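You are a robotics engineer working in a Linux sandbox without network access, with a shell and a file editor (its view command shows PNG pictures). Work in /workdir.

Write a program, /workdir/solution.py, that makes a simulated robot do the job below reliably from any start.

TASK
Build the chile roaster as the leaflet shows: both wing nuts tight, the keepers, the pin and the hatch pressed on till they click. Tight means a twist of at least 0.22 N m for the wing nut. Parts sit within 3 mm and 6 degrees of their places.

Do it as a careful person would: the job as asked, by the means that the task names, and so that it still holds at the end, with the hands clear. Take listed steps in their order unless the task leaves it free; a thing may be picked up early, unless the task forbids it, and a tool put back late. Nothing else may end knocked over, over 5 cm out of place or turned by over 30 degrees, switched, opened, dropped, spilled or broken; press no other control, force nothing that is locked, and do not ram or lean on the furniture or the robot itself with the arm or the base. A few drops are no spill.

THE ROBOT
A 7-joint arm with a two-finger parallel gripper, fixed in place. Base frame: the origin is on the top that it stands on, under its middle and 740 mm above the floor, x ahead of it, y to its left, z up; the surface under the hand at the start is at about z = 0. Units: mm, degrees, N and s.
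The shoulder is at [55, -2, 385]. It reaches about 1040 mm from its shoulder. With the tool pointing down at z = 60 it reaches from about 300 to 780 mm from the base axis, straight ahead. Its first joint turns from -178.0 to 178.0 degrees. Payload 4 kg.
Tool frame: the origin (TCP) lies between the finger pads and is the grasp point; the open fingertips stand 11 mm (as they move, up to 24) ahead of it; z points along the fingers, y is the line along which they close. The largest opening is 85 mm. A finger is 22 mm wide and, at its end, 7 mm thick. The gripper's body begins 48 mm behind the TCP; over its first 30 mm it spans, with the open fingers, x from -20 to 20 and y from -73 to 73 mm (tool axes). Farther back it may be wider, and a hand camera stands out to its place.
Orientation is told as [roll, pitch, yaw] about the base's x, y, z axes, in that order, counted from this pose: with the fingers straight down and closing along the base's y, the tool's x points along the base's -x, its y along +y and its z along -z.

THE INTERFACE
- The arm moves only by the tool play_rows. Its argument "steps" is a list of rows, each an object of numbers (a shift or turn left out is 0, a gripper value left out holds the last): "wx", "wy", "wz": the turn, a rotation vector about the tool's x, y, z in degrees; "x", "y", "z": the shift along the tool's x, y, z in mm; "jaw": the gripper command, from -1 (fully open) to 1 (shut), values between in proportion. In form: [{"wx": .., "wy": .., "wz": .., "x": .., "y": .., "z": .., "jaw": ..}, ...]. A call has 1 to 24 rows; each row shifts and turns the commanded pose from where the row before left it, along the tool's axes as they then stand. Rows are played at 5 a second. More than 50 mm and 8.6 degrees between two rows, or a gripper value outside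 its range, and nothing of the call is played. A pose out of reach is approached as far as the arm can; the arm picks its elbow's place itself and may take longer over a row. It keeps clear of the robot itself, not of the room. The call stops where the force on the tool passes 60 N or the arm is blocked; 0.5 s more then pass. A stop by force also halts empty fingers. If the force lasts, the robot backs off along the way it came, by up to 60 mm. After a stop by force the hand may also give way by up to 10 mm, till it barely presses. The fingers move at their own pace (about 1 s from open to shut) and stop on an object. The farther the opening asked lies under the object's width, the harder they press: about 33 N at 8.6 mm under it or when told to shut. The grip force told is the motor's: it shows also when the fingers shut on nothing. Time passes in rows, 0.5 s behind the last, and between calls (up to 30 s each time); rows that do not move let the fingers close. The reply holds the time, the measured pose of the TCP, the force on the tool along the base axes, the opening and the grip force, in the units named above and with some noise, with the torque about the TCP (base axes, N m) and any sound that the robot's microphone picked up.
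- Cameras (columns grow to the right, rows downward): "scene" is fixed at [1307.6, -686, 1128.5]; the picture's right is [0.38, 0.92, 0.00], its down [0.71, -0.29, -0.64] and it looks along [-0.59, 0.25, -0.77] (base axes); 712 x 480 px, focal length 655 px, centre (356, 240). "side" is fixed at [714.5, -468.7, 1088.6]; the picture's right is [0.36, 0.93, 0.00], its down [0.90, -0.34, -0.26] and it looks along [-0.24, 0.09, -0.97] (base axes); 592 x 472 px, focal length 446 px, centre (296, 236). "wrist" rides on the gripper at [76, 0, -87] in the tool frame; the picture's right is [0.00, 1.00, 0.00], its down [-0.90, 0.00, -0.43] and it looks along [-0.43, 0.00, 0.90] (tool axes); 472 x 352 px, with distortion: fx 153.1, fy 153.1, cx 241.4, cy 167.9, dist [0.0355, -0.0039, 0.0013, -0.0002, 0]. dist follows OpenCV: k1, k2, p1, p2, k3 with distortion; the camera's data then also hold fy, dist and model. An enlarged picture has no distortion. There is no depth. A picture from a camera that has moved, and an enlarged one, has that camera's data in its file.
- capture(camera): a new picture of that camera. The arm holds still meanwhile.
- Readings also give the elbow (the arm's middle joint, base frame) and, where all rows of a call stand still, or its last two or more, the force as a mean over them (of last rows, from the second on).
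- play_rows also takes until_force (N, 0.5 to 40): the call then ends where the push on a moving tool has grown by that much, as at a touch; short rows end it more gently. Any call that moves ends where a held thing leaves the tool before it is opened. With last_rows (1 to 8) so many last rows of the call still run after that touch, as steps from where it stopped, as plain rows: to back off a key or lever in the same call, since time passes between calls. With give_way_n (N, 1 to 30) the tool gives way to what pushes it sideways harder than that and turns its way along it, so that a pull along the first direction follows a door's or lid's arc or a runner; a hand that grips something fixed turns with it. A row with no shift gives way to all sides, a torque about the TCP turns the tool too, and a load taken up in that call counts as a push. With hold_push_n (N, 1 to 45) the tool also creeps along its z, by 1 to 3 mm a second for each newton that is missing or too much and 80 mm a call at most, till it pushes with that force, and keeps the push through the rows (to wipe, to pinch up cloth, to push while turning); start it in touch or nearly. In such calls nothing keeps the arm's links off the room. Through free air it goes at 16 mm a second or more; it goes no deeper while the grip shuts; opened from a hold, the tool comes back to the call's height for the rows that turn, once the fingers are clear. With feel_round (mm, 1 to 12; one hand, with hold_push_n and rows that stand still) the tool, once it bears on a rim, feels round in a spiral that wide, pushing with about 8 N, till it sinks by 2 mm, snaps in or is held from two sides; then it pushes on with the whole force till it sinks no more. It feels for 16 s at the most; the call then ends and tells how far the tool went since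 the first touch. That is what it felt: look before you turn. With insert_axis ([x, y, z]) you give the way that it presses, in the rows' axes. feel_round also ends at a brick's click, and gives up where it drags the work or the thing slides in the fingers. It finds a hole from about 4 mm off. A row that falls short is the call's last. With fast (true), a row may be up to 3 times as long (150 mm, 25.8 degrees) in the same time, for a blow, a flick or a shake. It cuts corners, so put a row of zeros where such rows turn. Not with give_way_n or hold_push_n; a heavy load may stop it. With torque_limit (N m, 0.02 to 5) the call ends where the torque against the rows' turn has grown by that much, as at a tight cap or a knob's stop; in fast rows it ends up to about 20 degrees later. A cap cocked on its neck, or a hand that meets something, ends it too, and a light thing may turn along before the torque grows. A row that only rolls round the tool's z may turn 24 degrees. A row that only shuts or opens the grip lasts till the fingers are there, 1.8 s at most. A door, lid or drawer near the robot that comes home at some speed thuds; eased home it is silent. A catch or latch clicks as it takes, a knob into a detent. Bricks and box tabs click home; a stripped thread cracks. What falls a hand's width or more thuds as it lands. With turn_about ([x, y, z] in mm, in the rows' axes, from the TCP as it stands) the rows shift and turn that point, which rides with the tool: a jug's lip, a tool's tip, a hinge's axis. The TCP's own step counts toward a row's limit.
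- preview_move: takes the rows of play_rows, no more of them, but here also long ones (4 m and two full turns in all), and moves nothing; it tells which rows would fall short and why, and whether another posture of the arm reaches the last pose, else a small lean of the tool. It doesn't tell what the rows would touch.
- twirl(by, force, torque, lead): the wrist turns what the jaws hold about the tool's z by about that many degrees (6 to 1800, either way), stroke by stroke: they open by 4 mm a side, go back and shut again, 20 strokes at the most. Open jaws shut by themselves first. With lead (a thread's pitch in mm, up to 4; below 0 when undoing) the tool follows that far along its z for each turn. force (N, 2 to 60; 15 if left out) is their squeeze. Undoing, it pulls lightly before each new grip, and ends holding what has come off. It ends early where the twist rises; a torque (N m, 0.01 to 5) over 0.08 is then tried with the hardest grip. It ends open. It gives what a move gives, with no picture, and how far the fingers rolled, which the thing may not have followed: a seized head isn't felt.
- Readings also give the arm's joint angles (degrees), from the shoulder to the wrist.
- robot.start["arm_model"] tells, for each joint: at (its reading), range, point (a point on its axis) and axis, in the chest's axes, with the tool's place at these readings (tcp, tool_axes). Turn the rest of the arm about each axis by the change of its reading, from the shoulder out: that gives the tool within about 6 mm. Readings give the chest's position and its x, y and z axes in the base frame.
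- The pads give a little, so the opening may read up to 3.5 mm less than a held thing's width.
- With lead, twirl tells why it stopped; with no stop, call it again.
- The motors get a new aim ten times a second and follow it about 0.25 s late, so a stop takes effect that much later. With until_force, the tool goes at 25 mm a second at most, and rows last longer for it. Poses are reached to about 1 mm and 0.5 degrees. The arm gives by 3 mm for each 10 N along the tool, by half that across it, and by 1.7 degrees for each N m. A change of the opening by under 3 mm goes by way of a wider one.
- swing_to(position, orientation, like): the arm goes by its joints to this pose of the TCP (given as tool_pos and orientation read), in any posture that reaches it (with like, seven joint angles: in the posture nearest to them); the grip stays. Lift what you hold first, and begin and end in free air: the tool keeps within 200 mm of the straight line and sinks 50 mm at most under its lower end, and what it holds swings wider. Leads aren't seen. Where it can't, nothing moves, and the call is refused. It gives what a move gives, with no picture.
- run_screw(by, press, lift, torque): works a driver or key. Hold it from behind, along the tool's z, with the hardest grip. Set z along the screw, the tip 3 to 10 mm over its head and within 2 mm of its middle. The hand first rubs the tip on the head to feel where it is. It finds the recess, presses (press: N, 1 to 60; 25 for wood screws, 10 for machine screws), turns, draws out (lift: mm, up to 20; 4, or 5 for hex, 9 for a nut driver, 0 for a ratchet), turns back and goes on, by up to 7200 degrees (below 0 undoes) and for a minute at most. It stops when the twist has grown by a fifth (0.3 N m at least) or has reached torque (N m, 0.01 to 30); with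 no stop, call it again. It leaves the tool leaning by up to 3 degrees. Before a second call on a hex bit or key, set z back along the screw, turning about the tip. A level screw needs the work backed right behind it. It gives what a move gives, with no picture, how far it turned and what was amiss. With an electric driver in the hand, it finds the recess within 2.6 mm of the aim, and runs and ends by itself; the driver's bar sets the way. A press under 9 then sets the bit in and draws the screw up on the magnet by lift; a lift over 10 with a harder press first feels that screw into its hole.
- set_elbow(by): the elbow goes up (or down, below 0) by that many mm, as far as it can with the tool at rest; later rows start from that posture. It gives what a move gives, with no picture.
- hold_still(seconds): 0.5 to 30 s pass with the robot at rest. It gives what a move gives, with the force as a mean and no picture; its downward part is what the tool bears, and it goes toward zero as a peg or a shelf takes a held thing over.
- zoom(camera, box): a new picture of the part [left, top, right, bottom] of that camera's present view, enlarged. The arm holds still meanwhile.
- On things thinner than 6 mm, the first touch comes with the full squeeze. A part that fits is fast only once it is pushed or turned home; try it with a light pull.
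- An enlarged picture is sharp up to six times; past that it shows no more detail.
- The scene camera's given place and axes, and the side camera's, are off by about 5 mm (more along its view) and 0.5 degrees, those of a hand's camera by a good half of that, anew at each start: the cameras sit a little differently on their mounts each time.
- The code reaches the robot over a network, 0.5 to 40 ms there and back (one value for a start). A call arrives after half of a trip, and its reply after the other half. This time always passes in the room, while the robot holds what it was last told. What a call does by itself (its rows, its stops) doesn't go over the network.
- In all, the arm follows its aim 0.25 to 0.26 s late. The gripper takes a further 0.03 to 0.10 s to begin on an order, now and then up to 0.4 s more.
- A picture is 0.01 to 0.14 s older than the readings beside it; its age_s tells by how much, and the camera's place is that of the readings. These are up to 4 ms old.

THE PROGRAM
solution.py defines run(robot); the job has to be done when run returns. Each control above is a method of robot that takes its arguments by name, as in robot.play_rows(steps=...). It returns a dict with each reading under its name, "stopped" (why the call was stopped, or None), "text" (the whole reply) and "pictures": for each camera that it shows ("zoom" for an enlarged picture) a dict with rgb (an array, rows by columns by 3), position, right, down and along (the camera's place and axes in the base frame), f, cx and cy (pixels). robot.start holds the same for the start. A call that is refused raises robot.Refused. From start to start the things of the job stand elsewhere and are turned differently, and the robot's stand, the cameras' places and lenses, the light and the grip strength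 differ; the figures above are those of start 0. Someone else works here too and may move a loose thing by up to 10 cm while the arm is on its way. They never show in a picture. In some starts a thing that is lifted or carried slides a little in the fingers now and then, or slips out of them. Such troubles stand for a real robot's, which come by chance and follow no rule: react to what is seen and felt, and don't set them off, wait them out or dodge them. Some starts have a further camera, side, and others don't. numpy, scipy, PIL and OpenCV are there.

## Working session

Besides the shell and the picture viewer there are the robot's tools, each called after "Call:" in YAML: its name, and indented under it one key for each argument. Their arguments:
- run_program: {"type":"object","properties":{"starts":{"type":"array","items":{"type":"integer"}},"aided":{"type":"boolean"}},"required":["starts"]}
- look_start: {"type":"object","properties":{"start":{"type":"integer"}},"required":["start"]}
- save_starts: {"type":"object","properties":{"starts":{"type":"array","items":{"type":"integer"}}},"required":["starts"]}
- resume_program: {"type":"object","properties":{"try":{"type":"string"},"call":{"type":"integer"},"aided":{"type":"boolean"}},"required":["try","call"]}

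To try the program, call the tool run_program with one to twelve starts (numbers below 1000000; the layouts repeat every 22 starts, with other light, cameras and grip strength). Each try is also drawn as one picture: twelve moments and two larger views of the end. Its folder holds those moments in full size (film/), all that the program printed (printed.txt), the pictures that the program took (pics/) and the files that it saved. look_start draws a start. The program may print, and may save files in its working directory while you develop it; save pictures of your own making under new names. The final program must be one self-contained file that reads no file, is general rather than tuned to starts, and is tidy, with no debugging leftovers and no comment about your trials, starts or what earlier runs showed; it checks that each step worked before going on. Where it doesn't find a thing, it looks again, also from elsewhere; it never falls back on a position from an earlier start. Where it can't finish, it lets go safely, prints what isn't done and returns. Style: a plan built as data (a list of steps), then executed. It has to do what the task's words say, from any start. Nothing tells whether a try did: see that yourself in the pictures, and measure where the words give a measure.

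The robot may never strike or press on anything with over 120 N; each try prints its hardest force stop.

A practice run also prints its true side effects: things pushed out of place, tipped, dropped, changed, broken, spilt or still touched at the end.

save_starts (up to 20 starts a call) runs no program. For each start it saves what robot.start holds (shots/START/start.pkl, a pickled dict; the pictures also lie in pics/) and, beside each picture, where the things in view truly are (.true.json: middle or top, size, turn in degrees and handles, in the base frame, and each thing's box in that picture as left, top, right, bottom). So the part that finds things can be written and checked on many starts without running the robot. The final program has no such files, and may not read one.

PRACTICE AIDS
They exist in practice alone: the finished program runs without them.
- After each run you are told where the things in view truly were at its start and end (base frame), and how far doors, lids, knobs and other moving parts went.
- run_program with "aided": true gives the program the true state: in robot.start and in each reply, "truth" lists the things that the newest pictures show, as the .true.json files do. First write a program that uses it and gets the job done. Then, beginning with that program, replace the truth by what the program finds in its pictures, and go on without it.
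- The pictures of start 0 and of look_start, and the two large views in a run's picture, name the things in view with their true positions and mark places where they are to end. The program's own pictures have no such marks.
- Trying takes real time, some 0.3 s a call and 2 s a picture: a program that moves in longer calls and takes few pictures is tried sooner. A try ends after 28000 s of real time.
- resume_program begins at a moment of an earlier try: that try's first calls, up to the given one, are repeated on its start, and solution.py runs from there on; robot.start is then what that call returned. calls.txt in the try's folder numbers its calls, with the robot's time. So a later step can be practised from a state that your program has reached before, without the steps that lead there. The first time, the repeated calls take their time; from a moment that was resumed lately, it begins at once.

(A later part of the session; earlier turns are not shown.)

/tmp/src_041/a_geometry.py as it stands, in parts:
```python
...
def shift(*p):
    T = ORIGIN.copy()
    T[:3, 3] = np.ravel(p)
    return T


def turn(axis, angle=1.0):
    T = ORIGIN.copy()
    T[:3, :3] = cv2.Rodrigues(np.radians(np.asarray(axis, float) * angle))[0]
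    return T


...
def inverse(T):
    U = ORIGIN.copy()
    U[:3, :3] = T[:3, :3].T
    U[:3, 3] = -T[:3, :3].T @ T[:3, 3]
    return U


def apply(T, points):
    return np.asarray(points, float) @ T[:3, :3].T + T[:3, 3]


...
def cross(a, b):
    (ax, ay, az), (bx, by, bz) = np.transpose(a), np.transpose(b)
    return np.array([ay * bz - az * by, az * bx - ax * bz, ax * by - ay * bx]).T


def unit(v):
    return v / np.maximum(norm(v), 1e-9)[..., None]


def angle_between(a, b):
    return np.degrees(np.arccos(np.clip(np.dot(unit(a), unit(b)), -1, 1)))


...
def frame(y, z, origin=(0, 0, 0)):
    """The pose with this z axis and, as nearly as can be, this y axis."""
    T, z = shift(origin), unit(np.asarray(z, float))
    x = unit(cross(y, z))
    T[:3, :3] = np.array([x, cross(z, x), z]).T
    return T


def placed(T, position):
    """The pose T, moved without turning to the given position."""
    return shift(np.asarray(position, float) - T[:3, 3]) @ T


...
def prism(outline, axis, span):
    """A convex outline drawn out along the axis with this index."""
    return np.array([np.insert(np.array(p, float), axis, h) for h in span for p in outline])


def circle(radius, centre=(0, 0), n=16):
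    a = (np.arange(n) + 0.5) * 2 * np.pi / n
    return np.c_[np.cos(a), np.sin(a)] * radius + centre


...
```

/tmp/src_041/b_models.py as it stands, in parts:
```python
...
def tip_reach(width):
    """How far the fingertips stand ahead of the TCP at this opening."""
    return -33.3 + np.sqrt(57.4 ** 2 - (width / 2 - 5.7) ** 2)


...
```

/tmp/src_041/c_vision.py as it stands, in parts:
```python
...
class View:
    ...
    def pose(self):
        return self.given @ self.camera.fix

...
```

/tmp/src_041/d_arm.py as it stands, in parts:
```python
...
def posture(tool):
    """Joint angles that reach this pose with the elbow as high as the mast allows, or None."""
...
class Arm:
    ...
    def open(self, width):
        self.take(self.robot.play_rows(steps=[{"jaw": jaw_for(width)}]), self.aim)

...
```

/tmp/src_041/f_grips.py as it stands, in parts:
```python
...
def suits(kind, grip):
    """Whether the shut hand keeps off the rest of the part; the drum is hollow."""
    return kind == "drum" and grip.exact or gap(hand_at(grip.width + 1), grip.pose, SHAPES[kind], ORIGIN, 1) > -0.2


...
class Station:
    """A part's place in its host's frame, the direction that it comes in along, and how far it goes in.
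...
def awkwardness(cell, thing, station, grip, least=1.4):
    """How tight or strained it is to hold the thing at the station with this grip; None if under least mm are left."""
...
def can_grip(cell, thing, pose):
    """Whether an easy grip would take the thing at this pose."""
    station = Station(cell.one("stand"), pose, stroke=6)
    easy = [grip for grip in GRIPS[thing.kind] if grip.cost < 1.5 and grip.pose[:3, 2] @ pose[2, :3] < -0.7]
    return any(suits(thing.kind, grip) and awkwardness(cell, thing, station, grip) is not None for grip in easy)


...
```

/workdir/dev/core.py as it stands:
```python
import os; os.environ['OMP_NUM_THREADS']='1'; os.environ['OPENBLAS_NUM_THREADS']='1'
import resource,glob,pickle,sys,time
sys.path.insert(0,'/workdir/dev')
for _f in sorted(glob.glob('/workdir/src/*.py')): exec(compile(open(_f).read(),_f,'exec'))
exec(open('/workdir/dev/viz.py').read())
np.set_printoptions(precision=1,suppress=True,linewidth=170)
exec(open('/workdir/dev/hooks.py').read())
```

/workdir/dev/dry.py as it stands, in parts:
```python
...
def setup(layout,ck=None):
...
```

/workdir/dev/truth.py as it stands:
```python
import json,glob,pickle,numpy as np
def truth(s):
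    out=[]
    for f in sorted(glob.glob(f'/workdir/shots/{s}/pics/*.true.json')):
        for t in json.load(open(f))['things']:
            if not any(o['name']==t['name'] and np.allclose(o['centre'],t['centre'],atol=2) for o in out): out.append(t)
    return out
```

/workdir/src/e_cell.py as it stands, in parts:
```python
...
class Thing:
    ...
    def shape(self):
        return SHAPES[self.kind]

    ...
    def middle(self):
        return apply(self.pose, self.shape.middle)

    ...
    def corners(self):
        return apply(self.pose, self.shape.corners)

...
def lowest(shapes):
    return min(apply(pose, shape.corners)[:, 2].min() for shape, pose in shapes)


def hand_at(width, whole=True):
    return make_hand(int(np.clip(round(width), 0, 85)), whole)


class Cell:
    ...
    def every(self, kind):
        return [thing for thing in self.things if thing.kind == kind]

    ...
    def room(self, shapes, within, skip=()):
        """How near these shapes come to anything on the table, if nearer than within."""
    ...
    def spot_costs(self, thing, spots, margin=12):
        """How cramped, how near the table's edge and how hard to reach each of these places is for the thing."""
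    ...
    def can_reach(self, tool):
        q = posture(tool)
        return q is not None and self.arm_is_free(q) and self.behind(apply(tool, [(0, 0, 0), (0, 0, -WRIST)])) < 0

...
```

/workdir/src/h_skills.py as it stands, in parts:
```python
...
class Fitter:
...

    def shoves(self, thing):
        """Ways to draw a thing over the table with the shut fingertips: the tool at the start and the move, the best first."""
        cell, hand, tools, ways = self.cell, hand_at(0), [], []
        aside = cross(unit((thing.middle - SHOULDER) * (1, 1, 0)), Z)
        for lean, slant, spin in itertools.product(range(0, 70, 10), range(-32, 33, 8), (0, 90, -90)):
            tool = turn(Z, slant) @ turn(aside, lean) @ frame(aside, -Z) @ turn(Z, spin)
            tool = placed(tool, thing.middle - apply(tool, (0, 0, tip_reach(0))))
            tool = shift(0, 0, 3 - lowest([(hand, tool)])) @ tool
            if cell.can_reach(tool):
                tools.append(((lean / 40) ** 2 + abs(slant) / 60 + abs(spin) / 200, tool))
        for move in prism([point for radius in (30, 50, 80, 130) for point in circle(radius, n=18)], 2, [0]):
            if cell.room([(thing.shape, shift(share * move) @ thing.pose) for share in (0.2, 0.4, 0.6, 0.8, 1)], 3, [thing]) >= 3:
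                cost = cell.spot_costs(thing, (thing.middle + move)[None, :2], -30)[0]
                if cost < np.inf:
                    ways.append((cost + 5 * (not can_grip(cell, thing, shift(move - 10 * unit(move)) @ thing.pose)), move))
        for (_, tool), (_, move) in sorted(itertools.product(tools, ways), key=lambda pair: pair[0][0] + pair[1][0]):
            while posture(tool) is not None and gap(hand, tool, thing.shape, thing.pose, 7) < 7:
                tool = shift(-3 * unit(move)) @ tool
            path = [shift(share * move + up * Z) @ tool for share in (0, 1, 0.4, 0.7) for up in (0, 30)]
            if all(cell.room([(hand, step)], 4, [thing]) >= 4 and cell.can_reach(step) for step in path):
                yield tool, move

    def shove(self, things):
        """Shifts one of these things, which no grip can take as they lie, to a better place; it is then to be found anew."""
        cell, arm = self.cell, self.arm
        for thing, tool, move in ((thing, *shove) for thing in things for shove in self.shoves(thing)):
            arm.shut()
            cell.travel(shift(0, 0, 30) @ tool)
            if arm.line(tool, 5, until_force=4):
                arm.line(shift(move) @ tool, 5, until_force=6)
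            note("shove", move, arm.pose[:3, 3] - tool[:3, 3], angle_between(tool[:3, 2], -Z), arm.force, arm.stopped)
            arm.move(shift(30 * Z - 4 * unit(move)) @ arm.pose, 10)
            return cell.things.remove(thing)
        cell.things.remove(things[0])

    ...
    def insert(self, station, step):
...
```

```bash
cd /workdir && cat src/f_search.py src/g_survey.py
```

```text
# ----------------------------------------------------------------------------
# Finding a part anywhere: many guesses, judged by colours and edges, then fitted.
# ----------------------------------------------------------------------------

ON_TABLE = (0.3, 0.3, 8, 6, 6, 0.2)
ANYHOW = (8, 8, 8, 6, 6, 6)
LOOKALIKES = {"drum": (X, 60), "keeper": (Y, 90)}
EDGE_SAMPLES = 48
BEARINGS = np.array([apply(turn(Z, 137.5 * i), (np.sqrt(1 - z * z), 0, z)) for i, z in enumerate(np.linspace(-0.99, 0.99, 120))])

# Brightness, redness and yellowness against the table, and how much they vary.
PAINTS = {
    "dark": ((0.33, -0.02, -0.05), (0.2, 0.14, 0.2)), "red": ((0.55, 0.85, 0.05), (0.4, 0.35, 0.25)),
    "gold": ((0.7, 0.18, 0.7), (0.5, 0.16, 0.33)), "wood": ((0.72, 0.23, 0.27), (0.4, 0.12, 0.15)),
    "steel": ((0.9, -0.02, -0.07), (0.55, 0.1, 0.15)), "mesh": ((0.7, -0.01, -0.03), (0.5, 0.1, 0.15)),
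    "tan": ((0.8, 0.04, 0.0), (0.4, 0.09, 0.12)), "paper": ((0.8, 0.0, 0.0), (0.6, 0.2, 0.2)),
}


def tints(rgb):
    return np.dstack([rgb.mean(2), np.log(rgb[..., 0] / rgb[..., 1]), np.log(rgb[..., 1] / rgb[..., 2])])


@functools.cache
def sketches(shape):
    """What is seen of a shape from each bearing: points on edges and faces, the edges' directions, the faces' paints."""
    (P, D, *_, fine), (S, N, materials) = shape.edges, shape.skin
    names, paint, count = np.unique(materials, return_inverse=True, return_counts=True)
    points, directions, paints = [], [], []
    for bearing in BEARINGS:
        eye = shape.middle + 700 * bearing
        i, rim = shape.facing(eye)
        i = evenly(np.repeat(i, (1 + rim[i]) * ~fine[i]), 150)
        i = evenly(i[~shape.hides(P[i], eye)], EDGE_SAMPLES)
        share = np.cumsum(np.maximum(0, N @ bearing) / np.sqrt(count[paint]))
        j = np.searchsorted(share, np.linspace(0.005, 0.995, 80) * share[-1])
        j = evenly(j[~shape.hides(S[j], eye)], 16)
        points.append(np.vstack([P[i], S[j]]).T), directions.append(D[i].T), paints.append(paint[j])
    return np.float32(points), np.float32(directions), np.array(paints), names


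class Clues:
    """The colours and edges of one view, at grain mm to the pixel, without what the scenery explains."""

    def __init__(self, view, scenery, grain=1.2):
        self.view, self.painted = view, {}
        depth = view.project(view.lift(view.size / 2, 0))[1]
        self.scale = min(1.0, depth / view.f / grain)
        self.per_mm = self.scale * view.f / depth
        self.rgb = cv2.resize(view.rgb, None, fx=self.scale, fy=self.scale, interpolation=cv2.INTER_AREA)
        rgb = self.rgb[::4, ::4].astype(np.float32) + 8
        light, red, yellow = tints(rgb).transpose(2, 0, 1)
        pale = (np.abs(red - 0.04) < 0.12) & (np.abs(yellow - 0.08) < 0.17) | (light == light.max())
        self.white = np.median(rgb[pale & (light >= np.median(light[pale]))], 0)
        image = cv2.GaussianBlur(np.sqrt(self.rgb.astype(np.float32) + 12), (0, 0), 0.7)
        gx, gy = (cv2.Sobel(image, -1, *order) / 8 for order in ((1, 0), (0, 1)))
        self.slopes = cv2.merge([part.sum(2) for part in (gx * gx + gy * gy, gy * gy - gx * gx, -2 * gx * gy)])
        self.free = np.pad(np.ones(np.subtract(self.rgb.shape[:2], 2), np.uint8), 1)
        self.ledges = np.zeros_like(self.free)
        for shape, pose in view.blockers:
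            self.hide(shape, pose, wholly=True)
        for shape, pose in scenery:
            self.hide(shape, pose)

    def paint(self, material):
        """How well each pixel's colour suits this material, from 0 to 255."""
        if material not in self.painted:
            mean, spread = np.float32(PAINTS[material])
            rgb = cv2.GaussianBlur(self.rgb, (0, 0), 0.7).astype(np.float32) + 8
            miss = norm((tints(rgb / self.white) - mean) / spread) / 1.2
            self.painted[material] = (255 / (1 + np.square(miss * miss * miss))).astype(np.uint8)
        return self.painted[material]

    def pixels(self, points):
        return np.clip((self.view.project(points)[0] + 0.5) * self.scale - 0.5, -2e4, 2e4).round().astype(np.int32)

    def hide(self, shape, pose, wholly=False):
        """Takes a known thing out of the search (its outlines, and what has its colour within them) and notes its flat tops."""
        for material, corners in [*shape.pieces, *((None, line) for line, _ in shape.marks)]:
            points = apply(pose, corners)
            if self.view.project(points)[1].max() > 1:
                hull = cv2.convexHull(self.pixels(points))
                if wholly or material == "paper":
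                    cv2.fillConvexPoly(self.free, hull, 0)
                elif material:
                    self.free[cv2.fillConvexPoly(np.zeros_like(self.free), hull, 255) & cv2.erode(self.paint(material), None) > 40] = 0
                    top = points[points[:, 2] > points[:, 2].max() - 2]
                    cv2.fillConvexPoly(self.ledges, cv2.convexHull(self.pixels(top)), round(top[:, 2].mean()))
                cv2.polylines(self.free, [hull], True, 0, int(4 * self.per_mm) + 1)

    def prepare(self, shape):
        """Works out the maps by which guesses at this shape are judged: edge directions, compact blobs and paints."""
        blur, slopes = float(np.clip(shape.radius / 25, 1.0, 4.0) * self.per_mm), self.slopes * self.free[..., None]
        size, mix, diagonal = cv2.split(cv2.GaussianBlur(slopes, (0, 0), blur))
        self.slant = (mix + 1j * diagonal) * self.free / (size + 0.08 / blur)
        window = int(1.5 * shape.radius * self.per_mm) + 1
        size, mix, diagonal = cv2.split(cv2.blur(slopes, (window, window)))
        self.compact = np.clip((size - np.hypot(mix, diagonal)) / (size + 1 / window) / 0.3, 0, 1)
        self.shape, self.paints = shape, np.array([self.paint(name) * self.free for name in sketches(shape)[3]])

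    def seeds(self, material, count, rng):
        """Random pixels of this colour in blobs that no known thing explains, and the height of a ledge near each."""
        weight = np.cumsum(self.free * self.compact ** 3 * self.paint(material), dtype=float)
        rows, columns = np.unravel_index(np.searchsorted(weight, rng.random(count) * weight[-1]), self.free.shape)
        near = rng.normal((rows, columns), 12 * self.per_mm).astype(int)
        return (np.c_[columns, rows] + 0.5) / self.scale - 0.5, self.ledges.take(np.ravel_multi_index(near, self.free.shape, "clip"))

    def judge(self, poses):
        """For each pose: how its edges agree and how much they count, then the same for its colours."""
        view, (points, directions, paints, _) = self.view, sketches(self.shape)
        to_camera = inverse(view.pose) @ poses
        eye = -np.einsum("hji,hj->hi", to_camera[:, :3, :3], to_camera[:, :3, 3])
        k = ((eye - self.shape.middle) @ BEARINGS.T).argmax(1)
        (cx, cy), f = (view.centre + 0.5) * self.scale, view.f * self.scale
        lens = np.float32([[f, 0, cx], [0, f, cy], [0, 0, 1]] @ to_camera[:, :3])
        u, v, depth = (lens[..., :3] @ points[k] + lens[..., 3:]).transpose(1, 0, 2)
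        u, v = u / np.maximum(depth, 1), v / np.maximum(depth, 1)
        rows, columns = self.free.shape
        at = np.clip(v, 0, rows - 1).astype(np.int32) * columns + np.clip(u, 0, columns - 1).astype(np.int32)
        du, dv, dw = (lens[..., :3] @ directions[k]).transpose(1, 0, 2)
        n, free = EDGE_SAMPLES, self.free.take(at)
        du, dv, seen = du - u[:, :n] * dw, dv - v[:, :n] * dw, self.slant.take(at[:, :n])
        slant = np.array([du * du - dv * dv, 2 * du * dv]) / (du * du + dv * dv + 1e-6)
        slant -= 0.7 * slant.mean(2, keepdims=True)
        edges = seen.real * slant[0] + seen.imag * slant[1]
        colours = self.paints.take(at[:, n:] + paints[k] * rows * columns) * self.compact.take(at[:, n:])
        return np.array([edges.mean(1), 0.1 + 0.9 * free[:, :n].mean(1), colours.mean(1) / 255, 0.1 + 0.9 * free[:, n:].mean(1)])


def likeness(clues, poses):
    """How much the views look as if the shape stood at each pose."""
    sums = np.hstack([sum(clue.judge(part) for clue in clues) for part in np.array_split(poses, len(poses) // 1000 + 1)])
    return np.maximum(0, sums[0] / sums[1]) * sums[2] / sums[3]


def moves(turns, shifts):
    T = np.tile(ORIGIN, (len(turns), 1, 1))
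    T[:, :3, :3], T[:, :3, 3] = Rotation.from_rotvec(turns, degrees=True).as_matrix(), shifts
    return T


def guesses(kind, clues, rng, count=13000):
    """Resting poses, on the table or on something, that put a point of the part on a pixel of its colour."""
    rests = np.array(FIRM_RESTS[kind][:1] + FIRM_RESTS[kind] + OTHER_RESTS[kind])
    P, _, materials = SHAPES[kind].skin
    key = min(set(materials), key=list(PAINTS).index)
    poses, n = [], count * min(3, len(rests)) // len(clues)
    for clue in clues:
        (pixels, ledges), lot = clue.seeds(key, n, rng), rng.random(n)
        heights = np.where(lot < 0.12, 125 * rng.random(n) ** 2, ledges * (lot > 0.3)) * (kind in GRIPS)
        T = moves(rng.uniform(-180, 180, (n, 1)) * Z, heights[:, None] * Z) @ rests[rng.integers(len(rests), size=n)]
        points = np.einsum("nij,nj->ni", T[:, :3, :3], rng.choice(P[materials == key], n)) + T[:, :3, 3]
        T[:, :3, 3] += clue.view.lift(pixels, points[:, 2:]) - points
        poses.append(T)
    return np.concatenate(poses)


def scattered(shape, pose, count=60000):
    """Poses round this one, shifted, tipped and turned."""
    rng = np.random.default_rng(0)
    tipped = moves(rng.normal(0, 35, (count, 3)), rng.normal(apply(pose, shape.middle), 7 + shape.radius / 10, (count, 3)))
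    return tipped @ moves(rng.uniform(-180, 180, (count, 1)) * Z, 0) @ placed(pose, 0 * X) @ shift(-shape.middle)


def climb(shape, clues, poses, rng, may_tip):
    """Improves the most promising of the poses; returns the best few, and whether each has left its rest."""
    def floors(poses):
        return (poses[:, 2, :3] @ shape.corners.T).min(1) + poses[:, 2, 3]

    poses = poses[np.argsort(-likeness(clues, poses))[:1500]]
    cells = np.c_[poses[:, :3, 3] / (0.4 * shape.radius), poses[:, :3, :3].reshape(-1, 9) / 0.6].round()
    poses = np.tile(poses[np.sort(np.unique(cells, axis=0, return_index=True)[1])[:60]], (2, 1, 1))
    loose = may_tip & ((np.arange(len(poses)) < len(poses) / 2) | (floors(poses) > 0.5))
    for size, keep in ((1, 80), (0.7, 50), (0.5, 36), (0.4, 30), (0.3, 24), (0.2, 24), (0.12, 24)):
        children = 2400 // len(poses)
        free = np.repeat(loose, children)
        noise = size * rng.normal(size=(len(free), 6)) * np.where(free[:, None], 0.7, (0, 0, 1, 1, 1, 0))
        noise[::children] = 0
        parents = np.repeat(poses, children, 0)
        middles = parents[:, :3, :3] @ shape.middle + parents[:, :3, 3]
        parents[:, :3, 3] -= middles
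        trials = moves(noise[:, :3] * np.clip(600 / shape.radius, 3, 14), middles + noise[:, 3:] * (3 + shape.radius / 20)) @ parents
        trials[:, 2, 3] -= np.minimum(0, floors(trials)) * free
        scores = likeness(clues, trials).reshape(len(poses), children) * np.where(loose, 0.85, 1)[:, None]
        best = np.argsort(-scores.max(1))[:keep]
        poses, loose = trials[best * children + scores[best].argmax(1)], loose[best]
    return poses, loose


def right_way_up(kind, body, views, scenery):
    """Of the turns of a part that look much alike, the one that fits best; upright wins a close call."""
    axis, step = LOOKALIKES.get(kind, (Z, 360))
    poses = [body.pose @ turn_about(body.shape.middle, axis, angle) for angle in range(step, 360, step)]
    bodies = [Body(body.shape, shift(0, 0, lowest(body.parts) - lowest([(body.shape, pose)])) @ pose, body.doubt) for pose in poses]
    for other in bodies:
        fit([other], views, scenery, reach=2)
    return max([body, *bodies], key=lambda body: body.support + 0.04 * (body.pose[2, 2] > 0.9)).pose


def locate(kind, clues, scenery, allowed, poses=None):
    """How sure the best fit of a part of this kind among the allowed places is, and its pose."""
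    shape, rng, views = SHAPES[kind], np.random.default_rng(0), [clue.view for clue in clues]
    for clue in clues:
        clue.prepare(shape)
    poses = guesses(kind, clues, rng) if poses is None else poses
    poses = poses[allowed(poses[:, :3, :3] @ shape.middle + poses[:, :3, 3])]
    tried, found = [], []
    for pose, loose in zip(*climb(shape, clues, poses, rng, kind in GRIPS)) if len(poses) else ():
        alike = [was for other, was in tried if shape.distance(apply(inverse(other) @ pose, shape.cloud)).max() < 3]
        if len(tried) < 7 and loose not in alike and all(gap(shape, pose, *other, 0) > -2.5 for other in scenery if kind in GRIPS):
            tried.append((pose, loose))
            body = Body(shape, pose, ANYHOW if loose else ON_TABLE)
            fit([body], views, scenery, reach=3 + shape.radius / 25)
            look = likeness(clues, body.pose[None])[0]
            DBG.append((kind, loose, body.support, body.samples, look, body.pose))
            found.append((body.support * look ** 0.25 * (0.9 if loose else 1), body))
    score, body = max(found, key=lambda option: option[0], default=(0.0, None))
    return score, body and right_way_up(kind, body, views, scenery)


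# ----------------------------------------------------------------------------
# Taking stock of the table: at the start, and whenever something is amiss.
# ----------------------------------------------------------------------------

STOCK = ["base", "leaflet", "drum", "holder", "upright", "upright", "spreader", "hatch", "crank", "keeper", "keeper", "pin", "nut", "nut"]
MAYBE, LIKELY, SURE = 0.3, 0.45, 0.62
LOOKOUTS = [[(-320, 0), (0, 0), (320, 0)], [(470, 60), (160, -130), (-160, -130), (-470, 60)], [(-300, 130), (0, 130), (300, 130)]]


class Survey:
    def __init__(self, eyes):
        self.eyes, self.cell, self.arm = eyes, eyes.cell, eyes.arm

    def missing(self):
        return [kind for i, kind in enumerate(STOCK) if STOCK[:i].count(kind) >= len(self.cell.every(kind))]

    def spot(self, kind, clues, scenery):
        """How sure it is that the clues show a thing of this kind, and its pose."""
        cell, poses, rng = self.cell, None, np.random.default_rng(0)
        around = cell.one("base").pose if cell.every("base") else shift(450, 0, 0) @ turn(Z, 90)
        if kind == "leaflet":
            sides = around @ moves(rng.choice([0, 180], (8000, 1)) * Z, 0)
            poses = sides @ moves(rng.uniform(-35, 35, (8000, 1)) * Z, rng.uniform((-220, 110, 0), (220, 420, 0), (8000, 3)))
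        bounds = (750, 480) if kind == "base" else (640, 520 if kind == "leaflet" else 400)
        score, pose = locate(kind, clues, scenery, lambda points: (np.abs(apply(inverse(around), points)[:, :2]) < bounds).all(1), poses)
        note("spot", kind, score, pose is not None and apply(pose, SHAPES[kind].middle), pose is not None and pose[2, :3])
        return score, pose

    def look_closer(self, thing, score):
        """Finds a doubtful thing anew in close pictures; returns how sure it is then."""
        if not any(self.eyes.go_and_see(thing, distance, ALL_CLEAR) for distance in (270, 330, 400)):
            return score
        scenery = self.cell.scenery(thing)
        clues = [Clues(view, scenery, 0.7) for view in self.eyes.close_ups(thing, 85)]
        near, pose = locate(thing.kind, clues, scenery, lambda points: norm(points - thing.middle) < 30 + thing.shape.radius / 2)
        note("closer", thing.kind, near, pose is not None and apply(pose, thing.shape.middle), pose is not None and pose[2, :3])
        if near > LIKELY:
            thing.pose = pose
        return (score + 2 * near) / 3

    def add(self, kind, clues, doubtful=False):
        """Adds a thing of this kind that the clues show plainly or, if doubtful, that a closer look bears out."""
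        cell, masks, found = self.cell, [clue.free.copy() for clue in clues], False
        for _ in range(3 if doubtful else 1):
            score, pose = self.spot(kind, clues, cell.scenery())
            if score < MAYBE:
                break
            thing = Thing(kind, pose, cell.one("stand") if kind == "base" else None)
            cell.things.append(thing)
            if doubtful:
                found = self.look_closer(thing, score) > LIKELY
            else:
                found = score > (LIKELY if kind in ("base", "leaflet") else SURE) and thing.lies_flat
            if found:
                break
            cell.things.remove(thing)
            for clue in clues:
                clue.hide(thing.shape, pose, wholly=True)
        for clue, mask in zip(clues, masks):
            clue.free = mask
            if found:
                clue.hide(thing.shape, thing.pose)
        return found

    def first_look(self):
        """Finds the base and the leaflet well enough for the arm to move; returns the fixed cameras' views."""
        cell, arm = self.cell, self.arm
        for height in (350, 450, 550):
            arm.move(placed(arm.pose, (*arm.pose[:2, 3], max(arm.pose[2, 3], height))), rest=2)
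            views = [self.eyes.panorama(name) for name in self.eyes.fixed]
            for view in views if height == 350 else [*views, self.eyes.panorama("wrist")]:
                clues = [Clues(view, cell.scenery())]
                if all(self.add(kind, clues) for kind in self.missing() if kind in ("base", "leaflet")):
                    return views
        raise Setback(f"the {self.missing()[0]} isn't found")

    def calibrate(self):
        """Corrects the hand's camera, and places the base, by views of it from several sides."""
        eyes, base, views = self.eyes, self.cell.one("base"), []
        for spin in np.array([110, 0, -110]) * (1 if self.arm.joints[6] < 0 else -1):
            if any(eyes.go_and_see(base, distance, ALL_CLEAR, [spin * share]) for share in (1, 0.7) for distance in (290, 360)):
                views.append(eyes.zoom("wrist", base.corners, 25))
        body = Body(base.shape, base.pose, (0.02, 0.02, 3, 15, 15, 0.05))
        fit([body], views, self.cell.scenery(base), reach=30)
        fit([body], views, self.cell.scenery(base), [eyes.cameras["wrist"]], 10)
        trace("calibrate", [body], views, [base.pose])
        if len(views) < 2 or body.support < SEEN:
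            raise Setback("the hand's camera doesn't see the base")
        base.pose = body.pose

    def align(self, views, kinds, reach):
        """Corrects the fixed cameras by the things of these kinds."""
        things = [thing for kind in kinds for thing in self.cell.every(kind) if thing.lies_flat]
        bodies = [Body(thing.shape, thing.pose, (0.01,) * 6 if thing.host else (0.02, 0.02, 2, 4, 4, 0.05)) for thing in things]
        fit(bodies, views, self.cell.scenery(*things), [self.eyes.cameras[name] for name in self.eyes.fixed], reach)
        trace("align", bodies, views, [thing.pose for thing in things])
        for thing, body in zip(things, bodies):
            thing.pose = body.pose

    def look_down_on(self, places, distance=420):
        """The hand's views of these places on the table."""
        patches = [Thing("spreader", placed(self.cell.one("base").pose, (*place[:2], 125))) for place in places]
        return [self.eyes.panorama("wrist") for patch in patches if self.eyes.go_and_see(patch, distance - 125, ALL_CLEAR + 30)]

    def tour(self, lookouts):
        places = apply(self.cell.one("base").pose, prism(lookouts, 2, [0]))
        return self.look_down_on(min(places, places[::-1], key=lambda order: norm(order[0] - self.arm.pose[:3, 3])))

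    def search(self, views, kinds=STOCK, rounds=(False, True)):
        clues = [Clues(view, self.cell.scenery()) for view in views] if self.missing() else []
        for doubtful in rounds:
            for kind in self.missing():
                if kind in kinds:
                    self.add(kind, clues, doubtful)

    def search_on(self):
        """Looks again from other places for as long as something is missing."""
        for lookouts in LOOKOUTS[::-1]:
            if self.missing():
                self.search(self.tour(lookouts) + [self.eyes.panorama(name) for name in self.eyes.fixed])

    def begin(self):
        cell = self.cell
        cell.things = cell.every("stand")
        views = self.first_look()
        self.calibrate()
        self.align(views, ["base"], 30)
        views += self.tour(LOOKOUTS[0])
        base, leaflet = cell.one("base"), cell.one("leaflet")
        score, pose = self.spot("leaflet", [Clues(view, cell.scenery(leaflet)) for view in views], cell.scenery(leaflet))
        leaflet.pose = pose if score > LIKELY else leaflet.pose
        if leaflet.pose[:3, 0] @ base.pose[:3, 0] < 0:
            base.pose = base.pose @ turn(Z, 180)
        large = ["base", "drum", "holder", "upright", "spreader", "hatch"]
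        self.search(views, large, [False])
        self.align(views, large, 6)
        self.search(views)
        self.search_on()
        cell.note_table()
        keep_views(views)

    def recheck(self, place):
        """Checks the build and the loose things against new views round this place, and finds what has moved."""
        cell, eyes, base = self.cell, self.eyes, self.cell.one("base")
        views = self.look_down_on([place], 330) + [eyes.panorama(name) for name in eyes.fixed]
        if not eyes.refit_build(views):
            loose = cell.scenery(*(thing for thing in cell.things if thing.host))
            score, pose = self.spot("base", [Clues(view, loose) for view in views], loose)
            if score > MAYBE:
                cell.move(base, pose if pose[:3, 0] @ base.pose[:3, 0] > 0 else pose @ turn(Z, 180))
                eyes.refit_build(views)
        for thing in [thing for thing in cell.things if thing.kind not in ("stand", "base", "leaflet") and thing.lies_flat]:
            body = eyes.refit(thing, views, (0.01,) * 6, reach=2)
            if body.samples > 40 and body.support < SEEN:
                cell.things.remove(thing)
        self.search(views)
        self.search_on()
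```

View /workdir/start0/pics/000_scene.png

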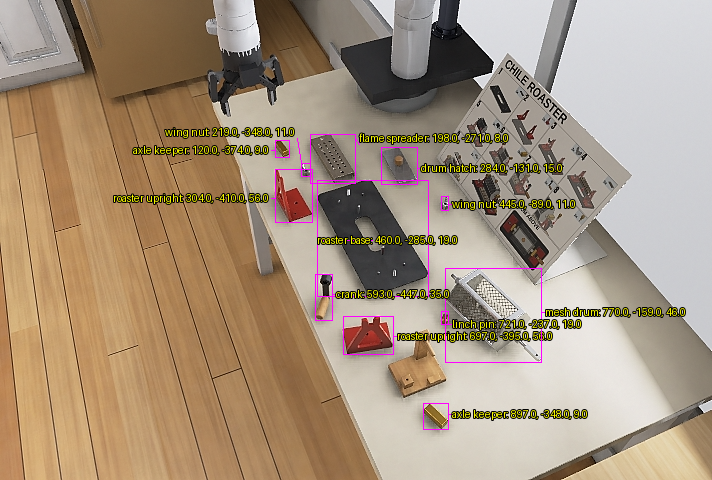

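```bash
cd /workdir && cat dev/dry.py && cat dev/t_z.py && cat dev/lg.sh && ls runs | tail -30
```

```text
"""dry run: planning only, with a kinematic stand-in for the robot"""
exec(open('/workdir/dev/core.py').read())
from truth import truth
import traceback
class Again(Exception): pass
class Fake:
    class Refused(Exception): pass
    def __init__(s,start): s.start=start; s.t=0
    def reply(s,stopped=None):
        o=Rotation.from_matrix((s.pose@DOWN)[:3,:3]).as_euler('xyz',degrees=True)
        return dict(time=s.t,tool_pos=s.pose[:3,3].tolist(),orientation=o.tolist(),ft_force=[0,0,0],wrist_torque=[0,0,0],width=s.width,stopped=stopped,text='',**{'joint angles':list(s.q)})
    def check(s,what):
        c=s.f.cell; sh=[(hand_at(s.width),s.pose)]
        r=c.room(sh,1,s.skip())
        if c.held and not s.inserting: r=min(r,c.room([(c.held.shape,s.pose@c.in_hand)],1,[t for t in c.things if apart(c.held.pose,s.pose@c.in_hand)[0]<45 and False]) if apart(s.f.source.pose,s.pose@c.in_hand)[0]>s.f.source.stroke+5 else 1)
        if r<0.3:
            s.warn.add(f'{s.step}:{what}:touch')
            note('TOUCH',what,r,[(t.kind,gap(*sh[0],t.shape,t.pose,3),c.held and gap(c.held.shape,s.pose@c.in_hand,t.shape,t.pose,3)) for t in c.things if t is not c.held and min(gap(*sh[0],t.shape,t.pose,3),gap(c.held.shape,s.pose@c.in_hand,t.shape,t.pose,3) if c.held else 3)<1])
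        if not c.arm_is_free(s.q,60): s.warn.add(f'{s.step}:{what}:arm')
    def skip(s): return s.target
    def play_rows(s,steps,**o):
        assert 1<=len(steps)<=24
        for r in steps:
            d=np.array([r.get(k,0) for k in 'xyz']); w=np.array([r.get(k,0) for k in ('wx','wy','wz')]); m=3 if o.get('fast') else 1
            assert norm(d)<=50*m and (norm(w)<=8.6*m or norm(w[:2])<1e-3 and abs(w[2])<=24),(r,o)
            s.pose=s.pose@shift(d)@turn(w); s.t+=max(.2,norm(d)/25 if 'until_force' in o else 0)
            if 'jaw' in r: s.width=max((1-r['jaw'])*42.5,s.stop_at if r['jaw']>0.99 or s.width>=s.stop_at>0 else 0)
            q=posture(s.pose)
            if q is None: s.warn.add(f'{s.step}:unreach'); note('UNREACH',s.q,s.pose[:3,3])
            else:
                if abs(roll(q)-roll(s.q))>100: s.warn.add(f'{s.step}:rolljump'); note('ROLLJUMP',s.q,q)
                if norm(q-s.q)>100: note('JUMP',s.q,q,sys._getframe(2).f_code.co_name,sys._getframe(3).f_code.co_name)
                s.q=min(q,flipped(q),key=lambda x:norm(x-s.q))
            if norm(d)+norm(w)>0: s.check(sys._getframe(3).f_code.co_name+'/'+sys._getframe(4).f_code.co_name)
        s.t+=.5
        return s.reply()
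    def swing_to(s,position,orientation,like):
        s.t+=np.abs(np.array(like)-s.q).max()/25+.5; s.q=np.array(like); s.pose=link_poses(s.q)[2]
        s.pose=placed(ORIGIN,position); s.pose[:3,:3]=Rotation.from_euler('xyz',orientation,degrees=True).as_matrix()@DOWN[:3,:3]
        return s.reply()
def setup(layout,ck=None):
    run=[r for r in sorted(glob.glob('runs/03[5-9]_start*')) if int(r.split('start')[1])%22==layout][0]
    d=pickle.load(open(ck or sorted(glob.glob(run+'/ck_*.pkl'))[0],'rb'))
    r=Fake(d['start']); f=Fitter(r); restore(f,d); f.cell.note_table(); r.f=f; r.pose=d['aim']; r.q=posture(r.pose); r.width=85.; r.stop_at=0; r.warn=set(); r.target=[]; r.inserting=False; r.step=''; r.routes=[]
    f.arm.take(r.reply(),r.pose); _F[0]=f
    e=f.eyes; e.confirm=lambda t:None; e.sight=lambda:None
    e.examine=lambda t:e.come_to_see(t)
    def inspect(t,st): t.pose=st.pose; e.come_to_see(t); r.inserting=False; r.target=[]
    e.inspect=inspect
    pick=f.pick
    def pick2(t): r.stop_at=f.grip.width; r.target=[t]; r.inserting=False; r.routes.append(f"{angle_between((t.pose@f.grip.pose)[:3,2],-Z):.0f}>{angle_between((f.goal.pose@f.grip.pose)[:3,2],-Z):.0f}"); pick(t)
    f.pick=pick2
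    def push(st,force,past,*a,**k):
        r.inserting=True; f.arm.line(shift(st.way*f.offset(st)[0])@f.arm.aim,2.5,until_force=force); f.arm.sounds+=['snap']; return 0
    f.push=push
    shove=f.shove
    def shove2(ts):
        r.stop_at=0; r.target=list(ts); n=len(f.cell.things); s=[(t,next(f.shoves(t),None)) for t in ts]; shove(ts)
        if all(x[1] is None for x in s): f.cell.things.append(ts[0])
        elif len(f.cell.things)<n:
            t,(tool,mv)=[x for x in s if x[1] is not None][0]; t.pose=shift(mv-7*unit(mv))@t.pose; f.cell.things.append(t); r.routes.append(f'shove{angle_between(tool[:3,2],-Z):.0f}/{angle_between(mv,(SHOULDER-t.middle)*(1,1,0)):.0f}'); raise Again()
    f.shove=shove2
    return r,f
def nutjob(r,f,step,seat):
    nut=f.parts[step.nut]; j=NutJob(f,nut); j.look=lambda:True; j.total=0; n=0; used=collections.Counter(); r.target=[nut]; r.inserting=True
    stroke=j.stroke
    while j.total<400 and n<25:
        j.find_nut(); h,a,b=j.best_stroke(False); r.stop_at=3 if h.bears==SNUG else 14; stroke(h,a,b); n+=1
    out=f'{n/j.total*180:.1f}/half'
    bad=''
    for a in range(-90,90,15):
        nut.pose=j.seat@turn(Z,a)
        try: h,s0,s1=j.best_stroke(True); bad+=('P' if h.press else 'T' if h.bears==TIGHT else 'c' if h.gain>=0 else 'h').swapcase() if s0-s1+min(0,h.gain)<25 else ('P' if h.press else 'T' if h.bears==TIGHT else 'C' if h.gain>=0 else 'H')
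        except Setback: bad+='-'
    f.parts[step.name]=nut
    return out+':'+bad.replace('C','C')
if __name__=='__main__':
  LOG[0]=open('/dev/null','w') if '-v' not in sys.argv else sys.stdout
  for L in [int(a) for a in sys.argv[1:] if a.isdigit()]:
    r,f=setup(L); out=[]; t0=time.time(); T=true_things(truth(L))
    err=[(min([norm((o.middle-t.middle)) for o in T if o.kind==t.kind] or [0]),t.kind) for t in f.cell.things if t.kind not in ('stand','leaflet')]
    out.append('err%.1f%s'%max(err))
    for st in PLAN[1:]:
        r.step=st.name.replace(' ','_'); r.routes=[]; t1=time.time()
        try:
            if isinstance(st,Tighten):
                if '-n' in sys.argv: out.append(nutjob(r,f,st,0))
                else: f.parts[st.name]=f.parts[st.nut]; f.parts[st.nut].pose=f.parts[st.nut].pose@shift(0,0,-6)
            elif isinstance(st,Secure): r.stop_at=0; r.target=[f.parts[n] for n in st.clicked]; [f.press_again(t) for t in r.target]
            elif isinstance(st,Fit):
                for _ in range(7):
                    with contextlib.suppress(Again): st.do(f); break
                else: raise Setback('shoves')
                out.append(st.kind[:3]+':'+','.join(r.routes))
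        except Setback as e:
            out.append(f'[{st.name}: {e} {r.routes}]')
            if '-v' in sys.argv: traceback.print_exc()
            if isinstance(st,Fit):
                t=f.cell.held or [t for t in f.cell.every(st.kind) if not t.host][0]; f.cell.held=None
                t.host=f.parts[st.host]; t.pose=t.host.pose@st.place; f.parts[st.name]=t
        if time.time()-t1>8: out[-1]+=f'({time.time()-t1:.0f}s)'
    print(L,*out,f'sim {r.t:.0f}',*sorted(r.warn),flush=True)
__name__='x'; exec(open('/workdir/dev/dry.py').read())
r,f=setup(0); c=f.cell
k=max(c.every('keeper'),key=lambda t:t.middle[0]); h=c.one('holder'); c.things=[t for t in c.things if t.kind not in('upright','drum')]
out=unit((k.middle-SHOULDER)*(1,1,0)); F=frame(cross(Z,out),Z,k.middle*(1,1,0)); B=inverse(F); P0=k.pose; hand=hand_at(0)
def best(mv):
    aside=cross(unit((k.middle-SHOULDER)*(1,1,0)),Z); b=(-99,)
    for lean,slant,spin in itertools.product(range(30,70,6),range(-32,33,8),(0,45,90,-45)):
        tool=turn(Z,slant)@turn(aside,lean)@frame(aside,-Z)@turn(Z,spin)
        tool=placed(tool,k.middle-apply(tool,(0,0,tip_reach(0)))); tool=shift(0,0,3-lowest([(hand,tool)]))@tool
        if apply(tool,(0,0,tip_reach(0)))[2]>16 or posture(tool) is None: continue
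        while posture(tool) is not None and gap(hand,tool,k.shape,k.pose,4)<4: tool=shift(-3*unit(mv))@tool
        path=[shift(s*mv)@tool for s in (0,.5,1)]
        if all(posture(p) is not None for p in path): b=max(b,(round(float(c.room([(hand,p) for p in path],20,[k]))),lean,slant,spin))
    return b
for at in ((0,0),(0,25),(-15,50)):
    k.pose=shift(F[:3,:3]@(*at,0))@P0
    print(at,'inside',-(k.middle[:2]@c.table[:,:2].T+c.table[:,2]).max().round())
    for a,L in ((70,30),(90,30),(110,30),(110,50),(130,50),(150,80),(170,130),(-90,30),(-110,50)):
        mv=F[:3,:3]@(L*np.cos(np.radians(a)),L*np.sin(np.radians(a)),0)
        print('  ',a,L,best(mv),round(float(c.room([(k.shape,shift(s*mv)@k.pose) for s in (.3,.6,1)],20,[k]))),end=';')
    print()
#!/bin/bash
# lg.sh run from to [pattern]
awk -v a=$2 -v b=$3 '$1>=a && $1<=b' runs/$1/log.txt | grep -v " build \| align \| calibrate \| hover " | grep -v "d \[-\?0 -\?0 -\?0\] r" | sed 's/the force on the tool changed b.*/F/; s/stopped in row//; s/; the commanded.*//' | grep "${4:-.}" | cut -c1-140
036_start78
036_start79
036_start80
036_start81
036_start82
036_start83
036_start84
037_start67
037_start71
037_start73
037_start75
037_start77
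037_start85
038_start100
038_start89
038_start90
038_start91
038_start93
038_start95
038_start96
039_start93
040_start90
041_start114
041_start116
041_start119
041_start123
041_start124
041_start125
041_start126
041_start127
```

```bash
cd /workdir && cat > dev/t_z2.py <<'EOF'
__name__='x'; exec(open('/workdir/dev/dry.py').read())
r,f=setup(0); c=f.cell
k=max(c.every('keeper'),key=lambda t:t.middle[0]); h=c.one('holder'); c.things=[t for t in c.things if t.kind not in('upright','drum')]
out=unit((k.middle-SHOULDER)*(1,1,0)); F=frame(cross(Z,out),Z,k.middle*(1,1,0)); B=inverse(F)
print('keeper axes in frame',(B@k.pose)[:3,:3], 'holder', (B@h.pose)[:3])
def n_grips(k):
    st=Station(c.one('stand'),k.pose,stroke=6); res=[]
    for g in GRIPS['keeper']:
        if g.pose[:3,2]@k.pose[2,:3]<-0.3 and suits('keeper',g):
            a=awkwardness(c,k,st,g)
            if a is not None: res.append((round(angle_between((k.pose@g.pose)[:3,2],-Z)),g.width,round(a,1)))
    return res
print('with',n_grips(k))
H=h.pose
for d in ((0,-20),(0,-40),(-40,0),(-30,-30),(0,40)):
    h.pose=shift(F[:3,:3]@(*d,0))@H
    print(d,n_grips(k)[:6])
c.things.remove(h)
print('without',n_grips(k))
t0=time.time(); s=next(f.shoves(k),None); print(s and (angle_between(s[0][:3,2],-Z),s[1]@F[:3,:3]),time.time()-t0)
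EOF
python dev/t_z2.py
```

```text
keeper axes in frame [[ 0.7  0.7  0. ]
 [-0.7  0.7 -0. ]
 [-0.   0.   1. ]] holder [[  0.9  -0.4  -0.  -88.7]
 [  0.4   0.9  -0.  -27. ]
 [  0.    0.    1.   -0. ]]
with []
(0, -20) []
(0, -40) []
(-40, 0) []
(-30, -30) []
(0, 40) []
without []
(np.float64(50.0), array([-115.4,   59.8,    0. ])) 5.909260272979736
```

```bash
cd /workdir && python - <<'EOF'
import sys; sys.path.insert(0,'dev'); from ed import *
cut('src/h_skills.py','    def shoves(self, thing):','    def shove(self, things):','''    def shifts(self, thing):
        """Moves over the table that are open to a thing, with their costs: best where it can then be gripped or drawn nearer."""
        cell, inward, ways = self.cell, unit((SHOULDER - thing.middle) * (1, 1, 0)), []

        def is_open(start, move):
            return cell.room([(thing.shape, shift(start + t * move) @ thing.pose) for t in np.arange(1, 7) / 6], 3, [thing]) >= 3

        for move in prism([point for radius in (30, 50, 80, 130) for point in circle(radius, n=18)], 2, [0]):
            cost = cell.spot_costs(thing, (thing.middle + move)[None, :2], -35)[0]
            if cost < np.inf and is_open(0, move):
                if not can_grip(cell, thing, shift(move - 10 * unit(move)) @ thing.pose):
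                    cost += 5 + 4 * (not any(is_open(move, apply(turn(Z, angle), 130 * inward)) for angle in (0, 25, -25)))
                ways.append((cost, move))
        return ways

    def shoves(self, thing):
        """Ways to shift a thing with the shut fingertips: the tool at the start and the move, the best first."""
        cell, hand, tools = self.cell, hand_at(0), []
        aside = cross(unit((thing.middle - SHOULDER) * (1, 1, 0)), Z)
        for lean, slant, spin in itertools.product(range(0, 70, 6), range(-32, 33, 8), (0, 90, -90)):
            tool = turn(Z, slant) @ turn(aside, lean) @ frame(aside, -Z) @ turn(Z, spin)
            tool = placed(tool, thing.middle - apply(tool, (0, 0, tip_reach(0))))
            tool = shift(0, 0, 3 - lowest([(hand, tool)])) @ tool
            if cell.can_reach(tool) and apply(tool, (0, 0, tip_reach(0)))[2] < thing.corners[:, 2].max():
                tools.append(((lean / 40) ** 2 + abs(slant) / 60 + abs(spin) / 200, tool))
        pairs = itertools.product(tools, self.shifts(thing))
        for (_, tool), (_, move) in sorted(pairs, key=lambda pair: pair[0][0] + pair[1][0]):
            while posture(tool) is not None and gap(hand, tool, thing.shape, thing.pose, 5) < 5:
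                tool = shift(-2 * unit(move)) @ tool
            path = [shift(share * move + up * Z) @ tool for share in (0, 1, 0.4, 0.7) for up in (0, 30)]
            if all(cell.room([(hand, step)], 4, [thing]) > 0 and cell.can_reach(step) for step in path):
                yield tool, move

''')
EOF
cat > dev/t_z3.py <<'EOF'
__name__='x'; exec(open('/workdir/dev/dry.py').read())
r,f=setup(0); c=f.cell
k=max(c.every('keeper'),key=lambda t:t.middle[0]); h=c.one('holder'); c.things=[t for t in c.things if t.kind not in('upright','drum')]
out=unit((k.middle-SHOULDER)*(1,1,0)); F=frame(cross(Z,out),Z,k.middle*(1,1,0)); B=inverse(F)
print([(round(a,1),(m@F[:3,:3])[:2].round()) for a,m in sorted(f.shifts(k),key=lambda w:w[0])[:8]])
for i in range(4):
    t0=time.time(); s=next(f.shoves(k),None); print(s and (angle_between(s[0][:3,2],-Z),s[1]@F[:3,:3],c.room([(hand_at(0),s[0])],20,[k])),time.time()-t0)
    if not s: break
    k.pose=shift(s[1]-7*unit(s[1]))@k.pose
    if can_grip(c,k,k.pose): print('grip'); break
EOF
python dev/t_z3.py
```

```text
[(np.float64(7.9), array([-88.,  96.])), (np.float64(14.7), array([-34.,  37.])), (np.float64(14.8), array([-54.,  59.])), (np.float64(14.9), array([-12.,  28.])), (np.float64(15.1), array([-19.,  46.])), (np.float64(15.1), array([-1., 30.])), (np.float64(15.3), array([29.,  7.])), (np.float64(15.3), array([ 9., 29.]))]
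(np.float64(54.0), array([-25.3, -16.2,   0. ]), np.float32(18.900589)) 19.29272699356079
None 29.83323359489441
```

```bash
cd /workdir && python - <<'EOF'
import sys; sys.path.insert(0,'dev'); from ed import *
sub('src/h_skills.py','''            tool = shift(0, 0, 3 - lowest([(hand, tool)])) @ tool
            if cell.can_reach(tool) and apply(tool, (0, 0, tip_reach(0)))[2] < thing.corners[:, 2].max():
''','''            tool = shift(0, 0, low - lowest([(hand, tool)])) @ tool
            if cell.can_reach(tool) and apply(tool, (0, 0, tip_reach(0)))[2] < low + 11:
''')
sub('src/h_skills.py','''        cell, hand, tools = self.cell, hand_at(0), []
        aside = cross(unit((thing.middle - SHOULDER) * (1, 1, 0)), Z)
''','''        cell, hand, tools = self.cell, hand_at(0), []
        aside, low = cross(unit((thing.middle - SHOULDER) * (1, 1, 0)), Z), min(7, thing.middle[2] - 2)
''')
EOF
python dev/t_z3.py
```

```text
[(np.float64(7.9), array([-88.,  96.])), (np.float64(14.7), array([-34.,  37.])), (np.float64(14.8), array([-54.,  59.])), (np.float64(14.9), array([-12.,  28.])), (np.float64(15.1), array([-19.,  46.])), (np.float64(15.1), array([-1., 30.])), (np.float64(15.3), array([29.,  7.])), (np.float64(15.3), array([ 9., 29.]))]
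(np.float64(36.0), array([  1.4, -30. ,   0. ]), np.float32(6.5080185)) 17.90464162826538
(np.float64(36.0), array([ 9. , 28.6,  0. ]), np.float32(2.7578468)) 8.730346202850342
(np.float64(42.0), array([ -9. , -28.6,   0. ]), np.float32(6.2735023)) 16.16100788116455
(np.float64(36.0), array([ 9. , 28.6,  0. ]), np.float32(2.7578468)) 9.283896923065186
```

```bash
cd /workdir && cat > dev/t_z4.py <<'EOF'
__name__='x'; exec(open('/workdir/dev/dry.py').read())
r,f=setup(0); c=f.cell
k=max(c.every('keeper'),key=lambda t:t.middle[0]); h=c.one('holder'); c.things=[t for t in c.things if t.kind not in('upright','drum')]
out=unit((k.middle-SHOULDER)*(1,1,0)); F=frame(cross(Z,out),Z,k.middle*(1,1,0)); B=inverse(F); hand=hand_at(0)
print(k.middle, apply(B@h.pose,h.shape.pieces[1][1]).round(), apply(B@h.pose,h.shape.pieces[2][1]).round()[[0,-1]], apply(B@h.pose,h.shape.pieces[3][1]).round()[[0,-1]])
aside=cross(out,Z)
for m in ((-19,46),(-12,28),(-34,37),(-88,96)):
    mv=F[:3,:3]@(*m,0); res=[]
    for lean,slant,spin in itertools.product(range(30,70,4),range(-36,37,6),(0,45,90,135,-90,-45,-135,180)):
        tool=turn(Z,slant)@turn(aside,lean)@frame(aside,-Z)@turn(Z,spin)
        tool=placed(tool,k.middle-apply(tool,(0,0,tip_reach(0)))); tool=shift(0,0,6.5-lowest([(hand,tool)]))@tool
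        tz=apply(tool,(0,0,tip_reach(0)))[2]
        if posture(tool) is None or tz>22: continue
        while posture(tool) is not None and gap(hand,tool,k.shape,k.pose,4)<4: tool=shift(-2*unit(mv))@tool
        path=[shift(s*mv)@tool for s in (0,.5,1)]
        if all(posture(p) is not None for p in path): res.append((round(float(min(gap(hand,p,h.shape,h.pose,20) for p in path)),1),lean,slant,spin,round(tz),round(posture(tool)[3]),apply(B@tool,(0,0,tip_reach(0))).round()[:2]))
    print(m,*sorted(res,key=lambda x:-x[0])[:5],sep='\n   ')
EOF
python dev/t_z4.py
```

```text
[ 898.  -348.7    8.5] [[-124.  -33.   11.]
 [-124.  -33.   92.]
 [-133.  -11.   11.]
 [-133.  -11.   92.]
 [-111.  -28.   11.]
 [-111.  -28.   92.]
 [-120.   -6.   11.]
 [-120.   -6.   92.]] [[-117.  -13.   81.]
 [ -85.    0.   79.]] [[-68. -61.  11.]
 [-59. -38.  28.]]
(-19, 46)
   (-4.9, 42, -18, 180, 14, 23, array([ 14., -33.]))
   (-6.0, 38, -6, -45, 14, 20, array([ 12., -30.]))
   (-6.4, 38, 0, -135, 14, 22, array([ 11., -28.]))
   (-7.5, 38, 0, 45, 14, 22, array([ 11., -28.]))
   (-7.6, 46, -24, -90, 12, 22, array([ 17., -41.]))
(-12, 28)
   (-5.8, 58, 30, 0, 16, 22, array([ 12., -28.]))
   (-6.2, 58, 30, 135, 17, 23, array([ 12., -28.]))
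   (-6.2, 58, 30, -45, 17, 23, array([ 12., -28.]))
   (-6.7, 42, -18, 180, 14, 23, array([ 14., -33.]))
   (-7.2, 58, 30, -135, 17, 23, array([ 12., -28.]))
(-34, 37)
   (-3.1, 42, -12, 180, 14, 21, array([ 23., -25.]))
   (-4.6, 42, -6, 135, 15, 24, array([ 23., -25.]))
   (-7.5, 50, -24, 45, 16, 24, array([ 24., -27.]))
   (-7.5, 50, -24, -135, 16, 24, array([ 24., -27.]))
   (-8.3, 42, 0, 135, 15, 26, array([ 22., -24.]))
(-88, 96)
   (-0.9, 42, -6, 45, 15, 26, array([ 20., -22.]))
   (-0.9, 42, -6, -135, 15, 26, array([ 20., -22.]))
   (-1.8, 42, -12, 45, 15, 23, array([ 20., -22.]))
   (-1.8, 42, -12, -135, 15, 23, array([ 20., -22.]))
   (-2.6, 42, -6, -90, 11, 21, array([ 26., -28.]))
```

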